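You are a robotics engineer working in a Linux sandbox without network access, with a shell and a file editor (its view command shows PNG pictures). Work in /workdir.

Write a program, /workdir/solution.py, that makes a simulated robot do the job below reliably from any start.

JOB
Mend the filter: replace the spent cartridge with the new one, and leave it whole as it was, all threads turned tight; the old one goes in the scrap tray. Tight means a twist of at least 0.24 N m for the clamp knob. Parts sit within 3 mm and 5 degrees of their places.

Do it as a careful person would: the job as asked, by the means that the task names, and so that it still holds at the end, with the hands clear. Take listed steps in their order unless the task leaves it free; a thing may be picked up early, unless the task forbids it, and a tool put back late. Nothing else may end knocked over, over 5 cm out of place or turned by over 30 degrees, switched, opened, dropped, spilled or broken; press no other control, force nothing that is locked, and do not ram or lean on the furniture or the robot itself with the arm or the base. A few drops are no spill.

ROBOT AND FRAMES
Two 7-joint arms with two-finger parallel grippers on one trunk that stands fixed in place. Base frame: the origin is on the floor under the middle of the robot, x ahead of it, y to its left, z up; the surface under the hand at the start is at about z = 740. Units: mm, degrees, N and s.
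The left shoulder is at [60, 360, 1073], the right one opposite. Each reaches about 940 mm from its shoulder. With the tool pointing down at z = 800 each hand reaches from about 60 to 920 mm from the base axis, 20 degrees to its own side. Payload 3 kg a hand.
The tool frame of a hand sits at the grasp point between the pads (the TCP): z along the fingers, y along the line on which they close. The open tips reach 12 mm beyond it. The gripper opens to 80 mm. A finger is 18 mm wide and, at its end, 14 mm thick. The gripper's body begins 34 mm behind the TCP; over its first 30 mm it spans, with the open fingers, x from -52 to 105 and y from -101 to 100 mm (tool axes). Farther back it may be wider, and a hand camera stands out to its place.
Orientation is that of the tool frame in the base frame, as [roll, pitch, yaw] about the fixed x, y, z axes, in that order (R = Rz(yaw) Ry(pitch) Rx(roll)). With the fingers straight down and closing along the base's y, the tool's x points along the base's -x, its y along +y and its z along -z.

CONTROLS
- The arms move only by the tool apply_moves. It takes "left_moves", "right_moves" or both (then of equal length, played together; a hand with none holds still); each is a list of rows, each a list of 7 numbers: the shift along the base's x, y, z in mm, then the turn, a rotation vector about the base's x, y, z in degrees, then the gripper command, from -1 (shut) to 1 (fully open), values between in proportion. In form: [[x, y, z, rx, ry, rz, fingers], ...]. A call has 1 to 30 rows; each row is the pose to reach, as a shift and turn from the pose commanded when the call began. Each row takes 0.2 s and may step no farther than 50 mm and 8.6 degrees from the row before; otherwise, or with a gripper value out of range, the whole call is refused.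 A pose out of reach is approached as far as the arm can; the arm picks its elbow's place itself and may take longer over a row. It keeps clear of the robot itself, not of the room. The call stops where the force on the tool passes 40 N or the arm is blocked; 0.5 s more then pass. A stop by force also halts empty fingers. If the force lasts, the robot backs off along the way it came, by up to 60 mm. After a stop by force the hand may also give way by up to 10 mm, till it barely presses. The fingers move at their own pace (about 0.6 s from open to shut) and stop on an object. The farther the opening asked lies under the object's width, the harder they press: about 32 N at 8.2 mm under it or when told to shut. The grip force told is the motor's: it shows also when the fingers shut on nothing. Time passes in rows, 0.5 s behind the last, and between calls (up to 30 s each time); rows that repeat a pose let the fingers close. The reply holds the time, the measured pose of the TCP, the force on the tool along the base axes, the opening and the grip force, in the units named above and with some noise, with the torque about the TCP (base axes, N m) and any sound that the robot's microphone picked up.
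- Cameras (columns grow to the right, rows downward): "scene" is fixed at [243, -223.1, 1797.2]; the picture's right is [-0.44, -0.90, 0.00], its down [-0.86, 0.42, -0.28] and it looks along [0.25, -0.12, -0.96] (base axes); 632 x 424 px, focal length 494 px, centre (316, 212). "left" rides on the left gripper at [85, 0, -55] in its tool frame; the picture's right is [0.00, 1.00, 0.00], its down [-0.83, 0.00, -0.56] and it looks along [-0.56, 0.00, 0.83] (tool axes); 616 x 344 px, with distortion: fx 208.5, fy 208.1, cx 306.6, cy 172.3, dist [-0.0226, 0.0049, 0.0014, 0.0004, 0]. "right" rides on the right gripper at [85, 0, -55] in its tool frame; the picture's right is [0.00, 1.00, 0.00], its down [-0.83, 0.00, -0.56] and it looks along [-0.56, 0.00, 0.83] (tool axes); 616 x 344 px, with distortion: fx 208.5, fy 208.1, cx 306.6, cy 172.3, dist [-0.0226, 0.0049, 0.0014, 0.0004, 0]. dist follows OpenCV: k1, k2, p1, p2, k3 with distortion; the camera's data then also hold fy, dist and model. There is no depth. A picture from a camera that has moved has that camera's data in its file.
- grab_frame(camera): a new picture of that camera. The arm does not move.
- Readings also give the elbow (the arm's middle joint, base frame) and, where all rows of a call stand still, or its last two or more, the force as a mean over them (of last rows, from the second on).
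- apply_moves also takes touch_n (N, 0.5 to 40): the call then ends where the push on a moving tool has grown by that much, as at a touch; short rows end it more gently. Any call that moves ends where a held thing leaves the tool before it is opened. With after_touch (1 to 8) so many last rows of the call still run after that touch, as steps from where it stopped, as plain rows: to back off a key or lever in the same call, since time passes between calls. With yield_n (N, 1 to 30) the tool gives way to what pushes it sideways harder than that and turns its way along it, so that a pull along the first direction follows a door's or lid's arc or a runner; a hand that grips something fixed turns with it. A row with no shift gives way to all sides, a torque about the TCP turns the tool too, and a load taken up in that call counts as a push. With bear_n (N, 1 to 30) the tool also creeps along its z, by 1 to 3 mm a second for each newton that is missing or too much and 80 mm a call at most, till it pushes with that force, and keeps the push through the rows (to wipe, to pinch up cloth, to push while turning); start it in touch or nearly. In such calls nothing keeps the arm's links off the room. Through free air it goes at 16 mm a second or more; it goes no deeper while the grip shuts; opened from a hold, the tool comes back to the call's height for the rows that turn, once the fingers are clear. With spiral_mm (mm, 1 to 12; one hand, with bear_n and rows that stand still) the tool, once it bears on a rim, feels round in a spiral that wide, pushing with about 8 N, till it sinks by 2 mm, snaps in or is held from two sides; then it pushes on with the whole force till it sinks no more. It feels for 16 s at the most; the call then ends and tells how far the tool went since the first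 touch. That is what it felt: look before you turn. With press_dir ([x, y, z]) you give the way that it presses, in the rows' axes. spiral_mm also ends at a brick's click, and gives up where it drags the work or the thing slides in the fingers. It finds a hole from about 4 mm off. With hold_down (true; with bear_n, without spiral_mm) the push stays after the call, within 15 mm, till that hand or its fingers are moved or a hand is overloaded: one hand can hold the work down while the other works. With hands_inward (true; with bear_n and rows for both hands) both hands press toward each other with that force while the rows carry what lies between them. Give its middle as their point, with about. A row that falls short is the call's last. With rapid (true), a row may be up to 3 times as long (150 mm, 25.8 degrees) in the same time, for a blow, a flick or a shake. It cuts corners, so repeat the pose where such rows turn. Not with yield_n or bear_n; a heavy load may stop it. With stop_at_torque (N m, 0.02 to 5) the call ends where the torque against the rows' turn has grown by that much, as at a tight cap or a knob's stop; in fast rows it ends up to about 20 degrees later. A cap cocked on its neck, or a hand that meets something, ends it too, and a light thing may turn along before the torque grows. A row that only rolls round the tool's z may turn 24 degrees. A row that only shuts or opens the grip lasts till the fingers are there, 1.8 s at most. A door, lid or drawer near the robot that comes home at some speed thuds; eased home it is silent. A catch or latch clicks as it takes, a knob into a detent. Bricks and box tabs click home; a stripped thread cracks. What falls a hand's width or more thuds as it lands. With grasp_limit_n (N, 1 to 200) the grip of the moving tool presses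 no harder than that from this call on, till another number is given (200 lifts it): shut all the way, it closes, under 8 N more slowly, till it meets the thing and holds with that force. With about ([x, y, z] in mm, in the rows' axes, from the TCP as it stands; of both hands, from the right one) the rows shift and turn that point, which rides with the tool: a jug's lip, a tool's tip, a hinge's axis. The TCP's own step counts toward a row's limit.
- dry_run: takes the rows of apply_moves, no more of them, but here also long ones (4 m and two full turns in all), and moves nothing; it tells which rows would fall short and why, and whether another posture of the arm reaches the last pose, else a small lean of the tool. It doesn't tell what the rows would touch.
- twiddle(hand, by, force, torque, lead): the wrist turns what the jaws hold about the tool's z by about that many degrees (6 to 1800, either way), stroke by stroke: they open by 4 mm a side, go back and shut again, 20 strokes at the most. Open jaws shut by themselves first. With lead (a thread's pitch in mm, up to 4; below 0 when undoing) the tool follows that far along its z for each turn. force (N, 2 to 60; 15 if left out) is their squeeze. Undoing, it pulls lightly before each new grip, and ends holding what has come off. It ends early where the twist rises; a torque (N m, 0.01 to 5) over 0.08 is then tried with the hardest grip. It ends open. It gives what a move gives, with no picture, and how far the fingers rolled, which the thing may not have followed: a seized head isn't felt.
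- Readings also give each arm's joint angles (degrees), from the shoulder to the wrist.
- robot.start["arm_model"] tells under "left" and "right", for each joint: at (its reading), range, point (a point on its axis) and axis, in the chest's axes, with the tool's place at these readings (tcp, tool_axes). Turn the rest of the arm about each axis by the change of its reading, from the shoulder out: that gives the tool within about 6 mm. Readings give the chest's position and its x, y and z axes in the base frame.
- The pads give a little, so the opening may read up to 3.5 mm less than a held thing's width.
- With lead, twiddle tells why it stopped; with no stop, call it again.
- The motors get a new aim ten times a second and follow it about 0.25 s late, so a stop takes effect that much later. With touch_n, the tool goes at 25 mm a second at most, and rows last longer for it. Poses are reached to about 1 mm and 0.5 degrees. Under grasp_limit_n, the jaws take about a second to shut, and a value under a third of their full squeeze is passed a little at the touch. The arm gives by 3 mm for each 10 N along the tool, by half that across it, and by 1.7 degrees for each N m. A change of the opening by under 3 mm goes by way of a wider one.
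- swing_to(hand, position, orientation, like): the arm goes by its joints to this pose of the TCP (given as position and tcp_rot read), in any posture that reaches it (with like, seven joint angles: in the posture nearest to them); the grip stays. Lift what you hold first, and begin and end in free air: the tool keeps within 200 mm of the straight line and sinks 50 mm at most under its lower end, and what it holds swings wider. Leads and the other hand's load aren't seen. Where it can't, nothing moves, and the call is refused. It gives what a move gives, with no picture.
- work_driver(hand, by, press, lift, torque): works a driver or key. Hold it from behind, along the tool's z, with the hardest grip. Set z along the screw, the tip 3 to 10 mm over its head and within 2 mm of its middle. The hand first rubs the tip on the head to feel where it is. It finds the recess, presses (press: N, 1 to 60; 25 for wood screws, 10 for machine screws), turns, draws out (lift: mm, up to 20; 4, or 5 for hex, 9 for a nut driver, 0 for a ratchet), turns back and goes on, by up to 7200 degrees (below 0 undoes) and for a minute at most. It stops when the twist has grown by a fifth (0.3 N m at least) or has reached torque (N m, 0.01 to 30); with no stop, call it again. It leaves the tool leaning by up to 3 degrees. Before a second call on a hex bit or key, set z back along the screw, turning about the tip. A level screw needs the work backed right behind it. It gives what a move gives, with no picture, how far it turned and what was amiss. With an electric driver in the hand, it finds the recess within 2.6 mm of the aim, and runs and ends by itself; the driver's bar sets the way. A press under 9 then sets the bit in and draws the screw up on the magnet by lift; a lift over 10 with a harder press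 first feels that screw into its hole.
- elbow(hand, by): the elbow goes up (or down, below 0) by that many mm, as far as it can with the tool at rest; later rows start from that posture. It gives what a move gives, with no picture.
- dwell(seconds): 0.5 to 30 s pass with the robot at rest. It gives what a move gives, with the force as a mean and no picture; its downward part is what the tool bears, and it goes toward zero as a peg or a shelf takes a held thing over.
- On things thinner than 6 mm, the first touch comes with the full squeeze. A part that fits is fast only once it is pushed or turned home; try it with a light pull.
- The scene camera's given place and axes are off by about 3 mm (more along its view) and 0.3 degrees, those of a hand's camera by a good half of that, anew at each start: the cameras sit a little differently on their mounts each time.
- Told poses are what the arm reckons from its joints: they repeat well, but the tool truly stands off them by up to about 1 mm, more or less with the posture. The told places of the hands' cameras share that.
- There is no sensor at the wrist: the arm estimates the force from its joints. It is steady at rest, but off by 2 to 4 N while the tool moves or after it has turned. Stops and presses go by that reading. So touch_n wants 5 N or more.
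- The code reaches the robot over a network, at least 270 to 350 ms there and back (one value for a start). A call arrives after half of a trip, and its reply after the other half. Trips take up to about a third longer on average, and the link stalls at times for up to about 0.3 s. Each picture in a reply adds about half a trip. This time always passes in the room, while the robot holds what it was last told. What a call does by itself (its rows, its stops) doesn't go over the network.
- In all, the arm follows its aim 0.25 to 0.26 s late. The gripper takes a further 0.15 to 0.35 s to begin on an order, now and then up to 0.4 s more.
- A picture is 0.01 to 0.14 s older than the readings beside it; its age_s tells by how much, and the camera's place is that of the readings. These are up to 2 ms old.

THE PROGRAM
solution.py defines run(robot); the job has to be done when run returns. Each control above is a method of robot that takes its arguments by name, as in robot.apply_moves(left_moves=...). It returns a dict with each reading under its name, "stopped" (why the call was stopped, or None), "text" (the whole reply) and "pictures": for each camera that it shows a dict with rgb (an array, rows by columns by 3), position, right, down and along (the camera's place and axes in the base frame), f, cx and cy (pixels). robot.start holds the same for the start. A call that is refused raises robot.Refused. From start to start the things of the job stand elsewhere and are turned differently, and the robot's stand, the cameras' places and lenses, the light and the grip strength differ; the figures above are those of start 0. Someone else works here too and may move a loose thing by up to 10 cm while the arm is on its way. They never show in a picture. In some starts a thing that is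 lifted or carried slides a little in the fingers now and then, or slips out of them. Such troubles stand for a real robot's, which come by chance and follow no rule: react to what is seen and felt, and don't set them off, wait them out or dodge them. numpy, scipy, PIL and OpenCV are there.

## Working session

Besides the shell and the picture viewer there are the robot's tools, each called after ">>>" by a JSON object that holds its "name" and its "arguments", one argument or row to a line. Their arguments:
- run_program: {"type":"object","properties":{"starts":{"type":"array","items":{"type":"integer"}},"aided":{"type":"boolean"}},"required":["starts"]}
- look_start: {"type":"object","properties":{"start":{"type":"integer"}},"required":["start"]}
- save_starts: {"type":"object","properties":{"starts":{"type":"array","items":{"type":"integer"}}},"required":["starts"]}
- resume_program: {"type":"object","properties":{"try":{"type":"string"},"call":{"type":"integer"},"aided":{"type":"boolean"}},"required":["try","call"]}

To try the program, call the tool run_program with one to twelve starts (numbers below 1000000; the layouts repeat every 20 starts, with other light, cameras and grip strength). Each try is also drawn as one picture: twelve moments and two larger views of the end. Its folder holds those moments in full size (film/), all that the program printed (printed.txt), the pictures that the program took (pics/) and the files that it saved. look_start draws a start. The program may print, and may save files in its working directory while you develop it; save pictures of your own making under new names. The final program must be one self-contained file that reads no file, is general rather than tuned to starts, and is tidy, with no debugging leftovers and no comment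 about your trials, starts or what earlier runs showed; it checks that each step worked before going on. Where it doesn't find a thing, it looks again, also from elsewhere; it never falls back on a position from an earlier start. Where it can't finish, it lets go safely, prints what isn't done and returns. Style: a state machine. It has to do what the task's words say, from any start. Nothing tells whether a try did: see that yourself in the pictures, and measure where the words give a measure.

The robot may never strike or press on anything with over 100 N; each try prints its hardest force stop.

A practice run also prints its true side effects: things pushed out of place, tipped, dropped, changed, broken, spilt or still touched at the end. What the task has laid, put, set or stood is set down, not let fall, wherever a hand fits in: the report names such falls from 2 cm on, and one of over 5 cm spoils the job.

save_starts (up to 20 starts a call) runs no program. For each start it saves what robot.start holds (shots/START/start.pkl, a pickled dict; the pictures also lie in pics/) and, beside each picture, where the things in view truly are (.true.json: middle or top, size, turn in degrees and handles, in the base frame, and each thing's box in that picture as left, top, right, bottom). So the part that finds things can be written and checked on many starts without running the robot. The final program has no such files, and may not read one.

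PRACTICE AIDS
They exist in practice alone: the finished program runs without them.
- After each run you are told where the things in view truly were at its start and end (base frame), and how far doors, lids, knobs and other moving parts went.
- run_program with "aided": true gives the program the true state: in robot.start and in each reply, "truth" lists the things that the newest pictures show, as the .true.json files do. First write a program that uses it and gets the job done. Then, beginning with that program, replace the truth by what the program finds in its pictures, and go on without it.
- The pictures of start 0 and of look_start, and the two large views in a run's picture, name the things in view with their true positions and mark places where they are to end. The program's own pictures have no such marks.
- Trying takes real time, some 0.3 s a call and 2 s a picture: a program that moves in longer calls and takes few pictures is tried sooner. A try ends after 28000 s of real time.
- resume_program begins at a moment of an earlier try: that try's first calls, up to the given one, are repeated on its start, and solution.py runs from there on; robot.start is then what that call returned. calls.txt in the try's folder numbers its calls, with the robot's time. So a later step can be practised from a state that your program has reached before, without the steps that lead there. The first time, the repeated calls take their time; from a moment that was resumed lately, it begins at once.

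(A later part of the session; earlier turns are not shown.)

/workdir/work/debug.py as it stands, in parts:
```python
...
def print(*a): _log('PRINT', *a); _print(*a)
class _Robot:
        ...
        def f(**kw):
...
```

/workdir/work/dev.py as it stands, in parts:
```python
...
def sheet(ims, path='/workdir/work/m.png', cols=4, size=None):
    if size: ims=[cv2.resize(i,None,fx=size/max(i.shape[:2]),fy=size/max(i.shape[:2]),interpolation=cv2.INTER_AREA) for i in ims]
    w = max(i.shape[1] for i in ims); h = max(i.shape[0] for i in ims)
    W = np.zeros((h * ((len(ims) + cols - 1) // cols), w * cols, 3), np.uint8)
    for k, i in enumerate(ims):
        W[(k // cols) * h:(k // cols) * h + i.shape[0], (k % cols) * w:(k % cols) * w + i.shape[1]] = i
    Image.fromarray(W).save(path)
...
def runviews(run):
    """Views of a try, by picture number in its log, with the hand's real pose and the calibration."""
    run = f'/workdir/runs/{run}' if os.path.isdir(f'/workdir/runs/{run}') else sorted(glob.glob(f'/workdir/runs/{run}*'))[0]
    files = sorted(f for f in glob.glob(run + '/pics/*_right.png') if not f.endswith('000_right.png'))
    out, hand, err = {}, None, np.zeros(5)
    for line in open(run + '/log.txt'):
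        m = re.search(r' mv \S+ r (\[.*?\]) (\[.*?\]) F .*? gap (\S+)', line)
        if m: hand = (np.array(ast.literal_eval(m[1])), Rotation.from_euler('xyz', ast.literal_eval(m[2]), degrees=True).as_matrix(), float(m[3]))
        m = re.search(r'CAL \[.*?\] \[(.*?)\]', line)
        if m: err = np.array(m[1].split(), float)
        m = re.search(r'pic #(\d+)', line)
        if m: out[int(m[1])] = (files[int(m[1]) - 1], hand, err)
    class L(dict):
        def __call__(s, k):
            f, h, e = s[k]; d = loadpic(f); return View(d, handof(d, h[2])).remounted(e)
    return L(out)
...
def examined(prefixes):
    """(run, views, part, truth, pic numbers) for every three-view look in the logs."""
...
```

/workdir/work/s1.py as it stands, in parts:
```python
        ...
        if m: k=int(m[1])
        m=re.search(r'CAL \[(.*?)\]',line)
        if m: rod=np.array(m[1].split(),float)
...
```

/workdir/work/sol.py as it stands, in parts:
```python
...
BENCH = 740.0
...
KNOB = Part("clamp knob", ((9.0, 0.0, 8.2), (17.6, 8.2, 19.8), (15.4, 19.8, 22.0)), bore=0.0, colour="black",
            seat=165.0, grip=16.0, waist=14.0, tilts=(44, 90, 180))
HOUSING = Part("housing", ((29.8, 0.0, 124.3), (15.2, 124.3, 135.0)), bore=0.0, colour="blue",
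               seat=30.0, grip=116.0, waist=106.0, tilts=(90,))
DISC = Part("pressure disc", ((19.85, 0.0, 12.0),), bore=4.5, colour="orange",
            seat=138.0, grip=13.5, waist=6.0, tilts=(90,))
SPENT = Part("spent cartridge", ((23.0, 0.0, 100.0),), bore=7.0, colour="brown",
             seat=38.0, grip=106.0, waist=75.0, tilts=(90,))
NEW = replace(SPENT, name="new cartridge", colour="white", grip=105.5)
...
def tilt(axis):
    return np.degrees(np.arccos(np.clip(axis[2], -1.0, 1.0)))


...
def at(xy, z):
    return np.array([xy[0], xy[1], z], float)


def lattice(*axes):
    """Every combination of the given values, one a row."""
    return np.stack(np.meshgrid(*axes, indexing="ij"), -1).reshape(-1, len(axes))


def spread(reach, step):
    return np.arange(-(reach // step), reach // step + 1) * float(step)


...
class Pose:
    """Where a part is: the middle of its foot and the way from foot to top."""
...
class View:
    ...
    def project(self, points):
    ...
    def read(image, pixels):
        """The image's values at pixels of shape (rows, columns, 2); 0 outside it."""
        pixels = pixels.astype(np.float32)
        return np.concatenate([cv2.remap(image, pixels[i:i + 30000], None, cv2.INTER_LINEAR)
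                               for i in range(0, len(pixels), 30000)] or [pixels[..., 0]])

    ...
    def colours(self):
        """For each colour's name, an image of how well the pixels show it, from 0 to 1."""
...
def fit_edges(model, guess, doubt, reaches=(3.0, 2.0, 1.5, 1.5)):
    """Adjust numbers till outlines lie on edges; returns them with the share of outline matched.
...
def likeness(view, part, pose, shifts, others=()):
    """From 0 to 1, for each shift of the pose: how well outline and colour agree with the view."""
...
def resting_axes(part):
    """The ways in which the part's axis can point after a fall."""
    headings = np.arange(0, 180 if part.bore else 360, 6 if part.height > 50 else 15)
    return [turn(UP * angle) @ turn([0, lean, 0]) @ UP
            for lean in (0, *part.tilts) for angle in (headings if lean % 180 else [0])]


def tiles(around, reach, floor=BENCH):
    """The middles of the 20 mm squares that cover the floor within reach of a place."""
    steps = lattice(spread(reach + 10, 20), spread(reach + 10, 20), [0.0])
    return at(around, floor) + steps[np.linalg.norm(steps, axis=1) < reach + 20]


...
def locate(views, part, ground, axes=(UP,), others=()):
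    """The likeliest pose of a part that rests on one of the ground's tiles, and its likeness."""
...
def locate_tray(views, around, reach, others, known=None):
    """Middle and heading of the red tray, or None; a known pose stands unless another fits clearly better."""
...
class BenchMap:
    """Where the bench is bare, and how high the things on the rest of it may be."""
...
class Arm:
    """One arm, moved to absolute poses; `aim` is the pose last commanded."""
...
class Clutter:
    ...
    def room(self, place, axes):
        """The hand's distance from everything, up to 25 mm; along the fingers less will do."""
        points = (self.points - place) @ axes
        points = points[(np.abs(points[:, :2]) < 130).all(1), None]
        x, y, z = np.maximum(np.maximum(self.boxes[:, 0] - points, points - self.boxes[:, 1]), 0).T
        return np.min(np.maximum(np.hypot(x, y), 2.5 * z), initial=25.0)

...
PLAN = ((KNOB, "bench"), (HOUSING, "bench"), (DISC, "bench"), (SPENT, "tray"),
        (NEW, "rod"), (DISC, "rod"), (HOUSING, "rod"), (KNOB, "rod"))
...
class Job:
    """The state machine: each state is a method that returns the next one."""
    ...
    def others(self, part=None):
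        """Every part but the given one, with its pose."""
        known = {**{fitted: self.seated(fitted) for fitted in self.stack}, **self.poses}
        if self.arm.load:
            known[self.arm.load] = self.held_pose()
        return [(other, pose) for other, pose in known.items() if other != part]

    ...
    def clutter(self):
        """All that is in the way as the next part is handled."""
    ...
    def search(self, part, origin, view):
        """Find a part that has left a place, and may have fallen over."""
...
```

View /workdir/work/m.png

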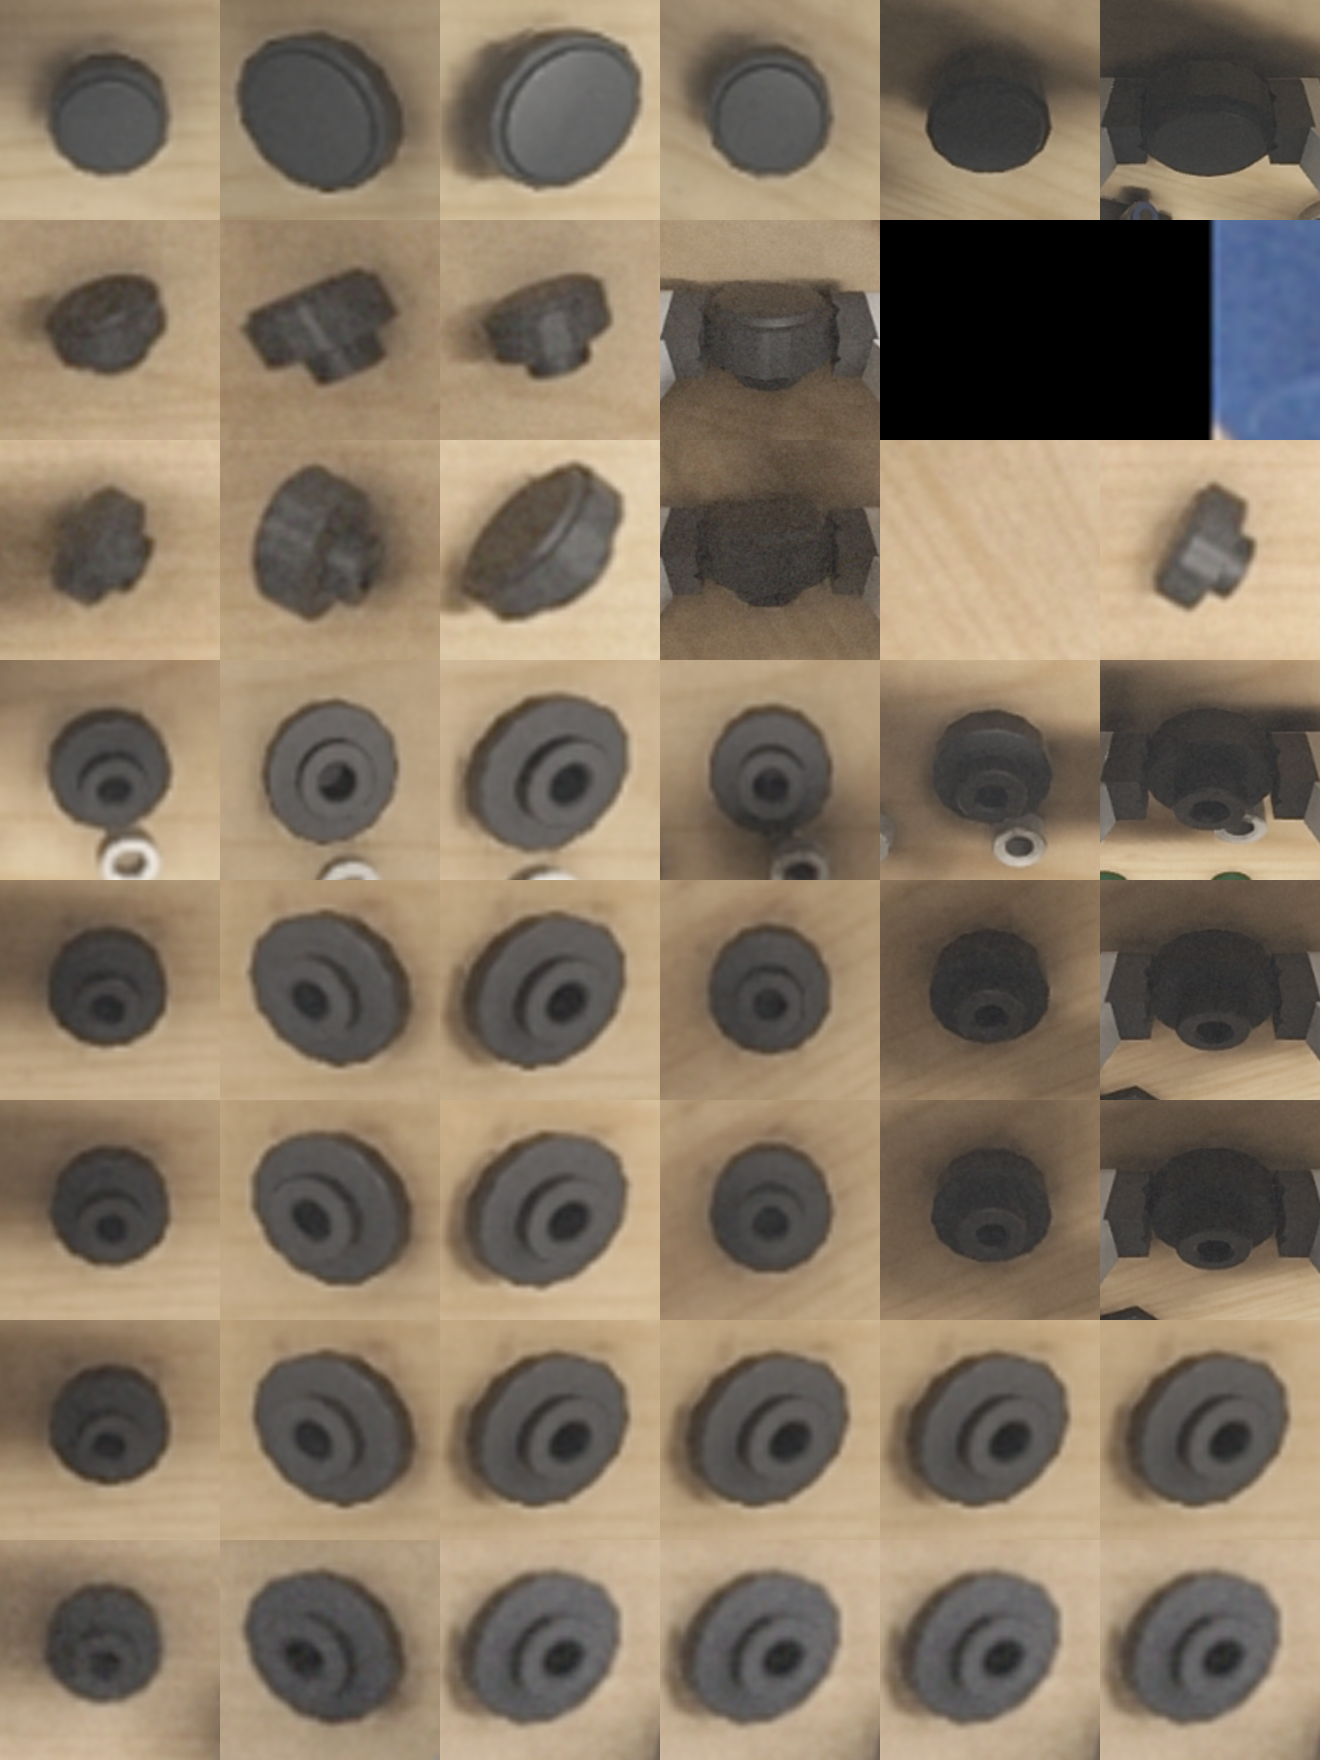

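```bash
cd /workdir/work && cat > k2.py <<'EOF'
from dev import *
for run,vs,part,t,ks in examined(sys.argv[1:]):
    if part==KNOB and t:
        c=np.array(t['centre']); out=[]
        if min(np.linalg.norm((v.hand[0]-c)[:2]) for v in vs)>150: continue
        for tl in (0,44,90,180):
            ax=[a for a in resting_axes(part) if abs(tilt(a)-tl)<1]
            pose,s=locate(vs,part,tiles(c,0),ax)
            if pose is None: continue
            _,sh=fit_edges(lambda n:[(v,part,Pose(pose.foot+n,pose.axis),()) for v in vs],np.zeros(3),(1,1,.01),(2.0,))
            al=np.mean([likeness(v,part,pose,np.zeros((1,3)))[0] for v in vs])
            out.append('%d: %.2f %.2f %.2f'%(tl,s,al,sh))
            if tl==0: p0=pose
        r=[]
        for v in vs:
            face=at(p0.foot,762)+lattice(spread(7,1),spread(7,1),[0.])
            b=v.read(v.tones,v.project(face)[None])[0,:,0]; r.append(b.min()/np.percentile(b,75))
        print(run,t['tilt'],' | '.join(out),np.array(r))
EOF
python3 k2.py 013
```

```text
013_start1 0 0: 0.81 0.80 0.61 | 44: 0.77 0.75 0.56 | 90: 0.57 0.41 0.27 | 180: 0.56 0.51 0.29 [0.89 0.89 0.85]
013_start17 90 0: 0.57 0.49 0.33 | 44: 0.56 0.49 0.35 | 90: 0.65 0.62 0.59 | 180: 0.40 0.35 0.23 [0.66 0.68 0.59]
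013_start17 90 0: 0.53 0.43 0.25 | 44: 0.68 0.61 0.38 | 90: 0.71 0.66 0.59 | 180: 0.42 0.37 0.24 [0.5  0.52 0.55]
013_start17 90 0: 0.68 0.61 0.37 | 44: 0.68 0.67 0.40 | 90: 0.70 0.63 0.60 | 180: 0.47 0.40 0.24 [0.7  0.6  0.58]
013_start17 90 0: 0.50 0.41 0.23 | 44: 0.66 0.58 0.38 | 90: 0.73 0.70 0.64 | 180: 0.45 0.38 0.26 [0.46 0.62 0.6 ]
013_start17 90 0: 0.68 0.61 0.39 | 44: 0.67 0.65 0.42 | 90: 0.71 0.64 0.60 | 180: 0.43 0.38 0.26 [0.64 0.59 0.62]
013_start17 90 0: 0.53 0.44 0.24 | 44: 0.69 0.63 0.40 | 90: 0.73 0.70 0.63 | 180: 0.44 0.39 0.27 [0.48 0.55 0.54]
013_start17 90 0: 0.66 0.59 0.37 | 44: 0.66 0.63 0.40 | 90: 0.71 0.64 0.60 | 180: 0.45 0.39 0.24 [0.6  0.6  0.61]
013_start17 90 0: 0.52 0.43 0.25 | 44: 0.67 0.60 0.38 | 90: 0.73 0.69 0.64 | 180: 0.43 0.40 0.20 [0.5  0.58 0.57]
013_start17 90 0: 0.66 0.59 0.39 | 44: 0.65 0.62 0.40 | 90: 0.74 0.64 0.61 | 180: 0.36 0.32 0.20 [0.65 0.56 0.6 ]
013_start17 90 0: 0.49 0.41 0.23 | 44: 0.67 0.59 0.37 | 90: 0.72 0.69 0.61 | 180: 0.46 0.40 0.25 [0.55 0.59 0.61]
013_start17 90 0: 0.61 0.55 0.37 | 44: 0.65 0.63 0.39 | 90: 0.71 0.64 0.62 | 180: 0.44 0.37 0.22 [0.66 0.6  0.64]
013_start17 90 0: 0.47 0.41 0.24 | 44: 0.62 0.56 0.36 | 90: 0.73 0.69 0.63 | 180: 0.43 0.38 0.24 [0.48 0.62 0.59]
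013_start17 90 0: 0.71 0.62 0.37 | 44: 0.68 0.65 0.40 | 90: 0.72 0.65 0.62 | 180: 0.46 0.40 0.25 [0.61 0.56 0.58]
013_start17 90 0: 0.52 0.43 0.25 | 44: 0.67 0.60 0.40 | 90: 0.73 0.69 0.64 | 180: 0.41 0.35 0.24 [0.53 0.53 0.55]
013_start17 90 0: 0.65 0.59 0.38 | 44: 0.64 0.63 0.39 | 90: 0.73 0.65 0.63 | 180: 0.46 0.37 0.23 [0.65 0.6  0.57]
013_start17 90 0: 0.51 0.42 0.24 | 44: 0.68 0.62 0.38 | 90: 0.74 0.71 0.66 | 180: 0.47 0.41 0.26 [0.52 0.59 0.58]
013_start17 90 0: 0.66 0.60 0.37 | 44: 0.68 0.64 0.40 | 90: 0.72 0.64 0.61 | 180: 0.46 0.38 0.24 [0.68 0.6  0.64]
013_start18 180 0: 0.81 0.77 0.52 | 44: 0.80 0.78 0.51 | 90: 0.53 0.47 0.31 | 180: 0.73 0.70 0.66 [0.43 0.25 0.27]
013_start18 180 0: 0.77 0.65 0.41 | 44: 0.74 0.61 0.35 | 90: 0.46 0.35 0.24 | 180: 0.70 0.69 0.66 [0.49 0.38 0.29]
013_start18 180 0: 0.76 0.65 0.43 | 44: 0.75 0.62 0.34 | 90: 0.45 0.35 0.23 | 180: 0.71 0.71 0.66 [0.5  0.36 0.3 ]
013_start18 180 0: 0.76 0.64 0.38 | 44: 0.72 0.59 0.33 | 90: 0.44 0.33 0.22 | 180: 0.72 0.70 0.66 [0.46 0.37 0.27]
013_start19 180 0: 0.74 0.62 0.39 | 44: 0.72 0.58 0.33 | 90: 0.45 0.34 0.19 | 180: 0.68 0.68 0.66 [0.47 0.33 0.25]
```

```bash
cd /workdir/work && cat >> dev.py <<'EOF'
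class FakeArm:
    shoulder=np.array([60.,-360.]); load=None
    bearing=Arm.bearing
def offjob(run):
    V=runviews(run); d=sorted(glob.glob(f'/workdir/runs/{run}*'))[0]
    L=open(d+'/log.txt').read(); a=L.index('STATE survey'); b=L.index('STATE calibrate')
    vs=[V(int(k)) for k in re.findall(r'pic #(\d+)',L[a:b])]
    j=Job.__new__(Job); j.arm=FakeArm(); j.plan=list(PLAN); j.stack=[SPENT,DISC,HOUSING,KNOB]; j.poses={}; j.threaded=True; j.detour=False; j.yaws={}
    j.rod=np.array(re.search(r'CAL \[(.*?)\]',L)[1].split(),float)
    j.tray=locate_tray(vs,j.rod,350,j.others())
    j.poses[NEW]=max((locate([v],NEW,tiles(j.rod,400),others=j.others()) for v in vs[-2:]),key=lambda f:f[1])[0]
    j.bench=BenchMap(vs,j.rod,j.tray,j.others()); j.vs=vs
    return j
def mapimg(j,marks=()):
    b=j.bench; im=np.zeros((*b.room.shape,3),np.uint8); im[b.room>0]=(200,170,110); im[(b.room==0)&b.top]=(110,90,60)
    im=cv2.resize(im,None,fx=2,fy=2,interpolation=cv2.INTER_NEAREST)
    px=lambda p:tuple(((p[:2]-b.cells[0,0])/2)[::-1].astype(int))
    for p in j.clutter().posts:
        h=p[2]-BENCH; cv2.circle(im,px(p),1,(0,200,0) if h<=36 else (min(255,int(h*2)),0,max(0,255-int(h))),-1)
    for m in marks: cv2.circle(im,px(m),5,(255,255,255),2)
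    return im[::-1,::-1].copy()
EOF
cat > k3.py <<'EOF'
from dev import *
sheet([mapimg(offjob(r)) for r in ['013_start17','013_start4','013_start0','013_start19','013_start18','013_start1']],cols=3)
EOF
python3 k3.py
```

```text
(no output)
```

View /workdir/work/m.png

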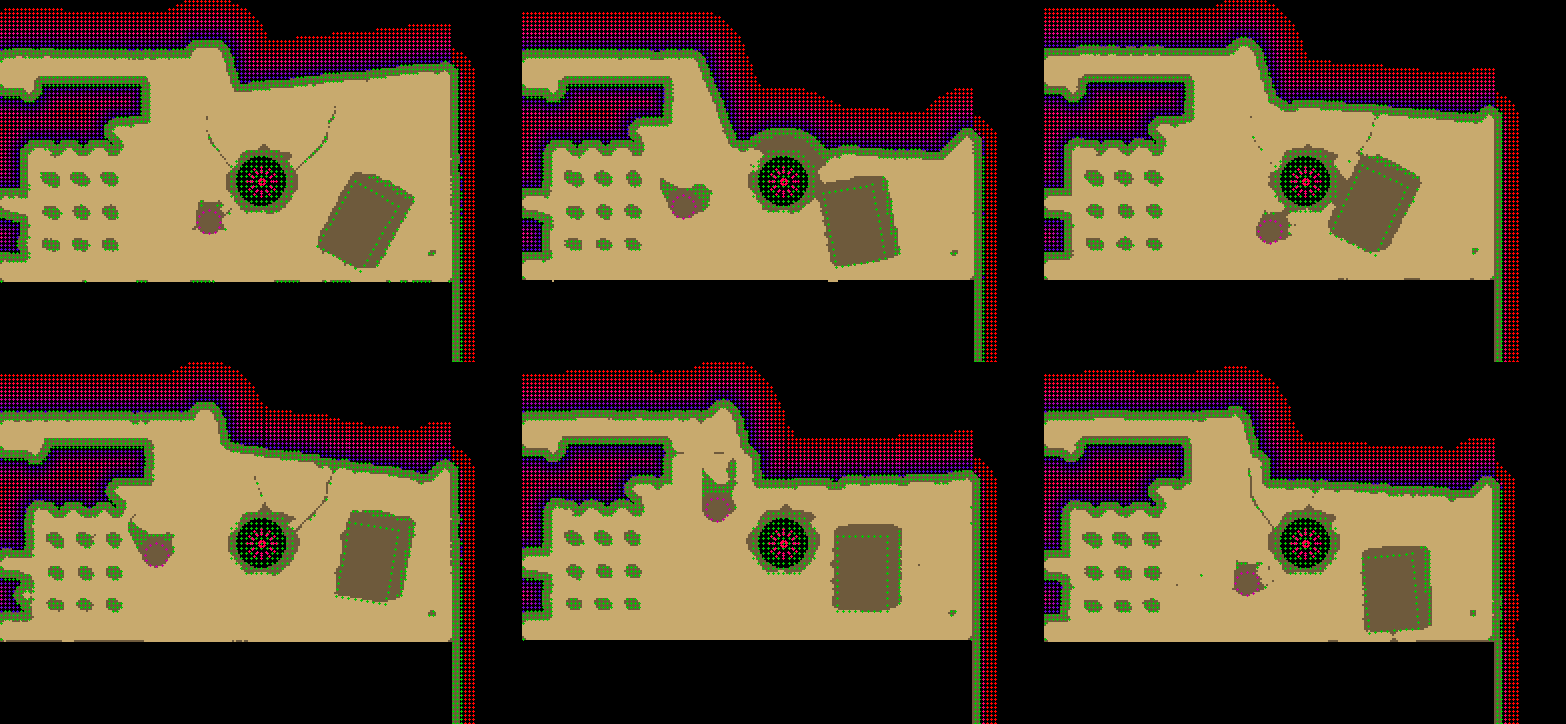

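```bash
cd /workdir/work && grep -h "locate spent cartridge \(reach [01]0\? \|v1 t1 \)" ../runs/01[013]*/log.txt | sed -E 's/.* (0\.[0-9][0-9]) .*/\1/' | sort | tr '\n' ' '; cat > k4.py <<'EOF'
from dev import *
ims=[]
for run in ('013_start1','013_start18'):
    V=runviews(run); k=0
    for line in open(f'/workdir/runs/{run}/log.txt'):
        m=re.search(r'pic #(\d+)',line)
        if m: k=int(m[1])
        m=re.search(r'locate spent cartridge v1 t1 .* (0\.\d\d)',line)
        if m and float(m[1])<0.45 and len(ims)<12:
            v=V(k); print(run,k,m[1]); ims+=[v.rgb.astype(np.uint8),np.dstack([v.colours['red'],v.colours['brown'],v.clear*.4]).__mul__(255).astype(np.uint8)]
sheet(ims,cols=2)
EOF
python3 k4.py
```

```text
0.00 0.00 0.00 0.00 0.11 0.16 0.29 0.33 0.42 0.42 0.46 0.53 0.62 0.63 0.63 0.64 0.64 0.64 0.65 0.65 0.65 0.66 0.66 0.67 0.67 0.67 0.68 0.68 0.70 0.70 0.70 0.71 0.71 0.71 0.71 0.72 0.73 0.74 0.74 0.74 0.74 0.75 0.75 0.75 0.77 0.77 0.77 0.78 0.79 0.84 0.84 013_start1 27 0.00
013_start1 39 0.16
013_start18 44 0.42
013_start18 44 0.42
013_start18 49 0.00
```

View /workdir/work/m.png

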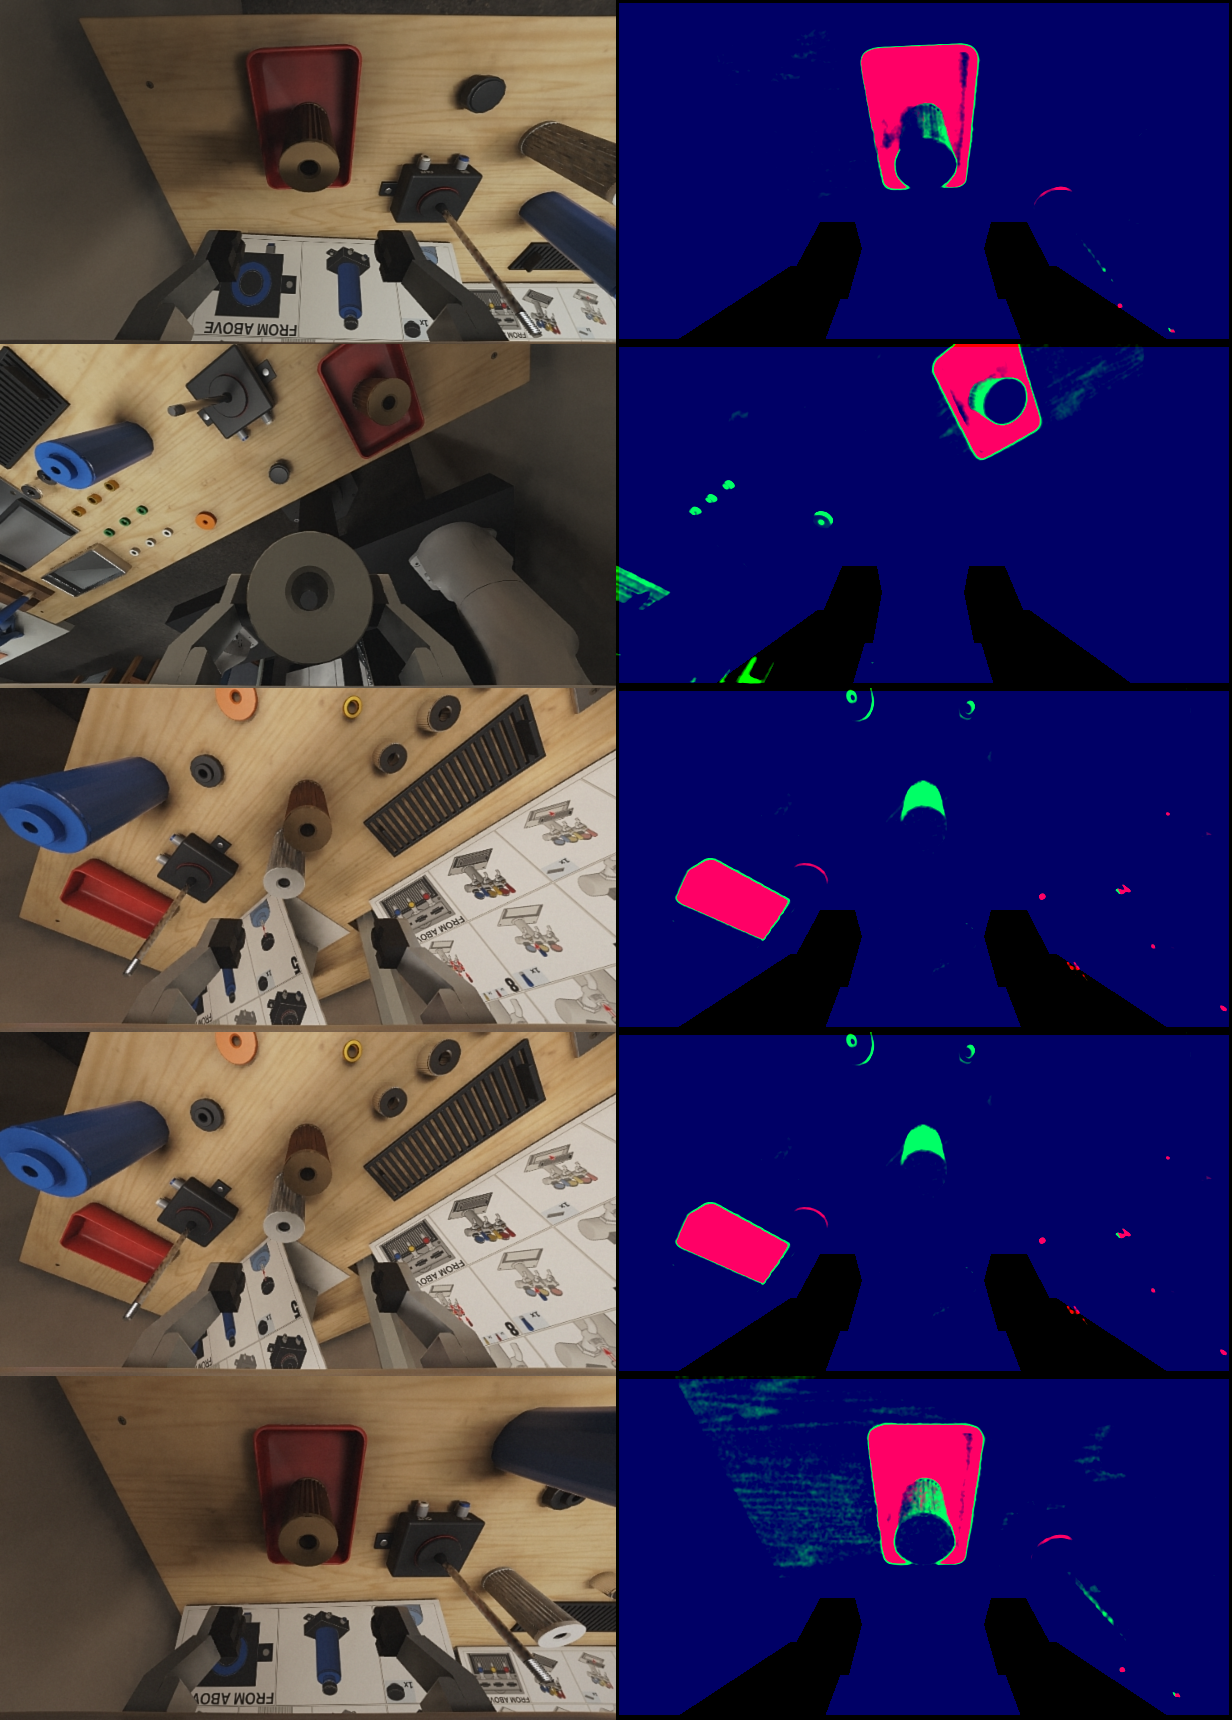

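```bash
cd /workdir/work && cat > k5.py <<'EOF'
from dev import *
rows={SPENT:[],NEW:[]}
for d in sorted(glob.glob('/workdir/runs/01[013]*')):
    V=runviews(os.path.basename(d)); T=json.load(open(d+'/truths.json'))
    for k in list(V)[::2]:
      for part in rows:
        t=[t for t in T[k-1] if t['name']==part.name and t['centre'][2]<796 and t['tilt']==0]
        if t:
            v=V(k); c=np.array(t[0]['centre']); a=np.arange(10)*.628
            if np.linalg.norm(v.hand[0]-c)<80: continue
            px=v.project(c+np.c_[16*np.cos(a),16*np.sin(a),50+0*a])[None]
            if v.read(v.clear,px).min()<1: continue
            ch=np.median(v.read(v.chroma,px)[0],0); rows[part].append([*(ch-v.wood),ch[0]+2*ch[1]])
for p,r in rows.items(): print(p.name,len(r)); print(np.percentile(r,[2,10,50,90,98],axis=0))
EOF
python3 k5.py
```

```text
spent cartridge 111
[[ 0.05 -0.15 -0.9  -0.68]
 [ 0.06 -0.13 -0.76 -0.63]
 [ 0.1  -0.1  -0.62 -0.56]
 [ 0.14 -0.06 -0.38 -0.47]
 [ 0.14 -0.02 -0.33 -0.37]]
new cartridge 143
[[-0.16  0.21 -0.66 -0.2 ]
 [-0.15  0.22 -0.01 -0.11]
 [-0.12  0.26  0.19 -0.06]
 [-0.11  0.28  0.26 -0.  ]
 [-0.1   0.4   0.32  0.34]]
```

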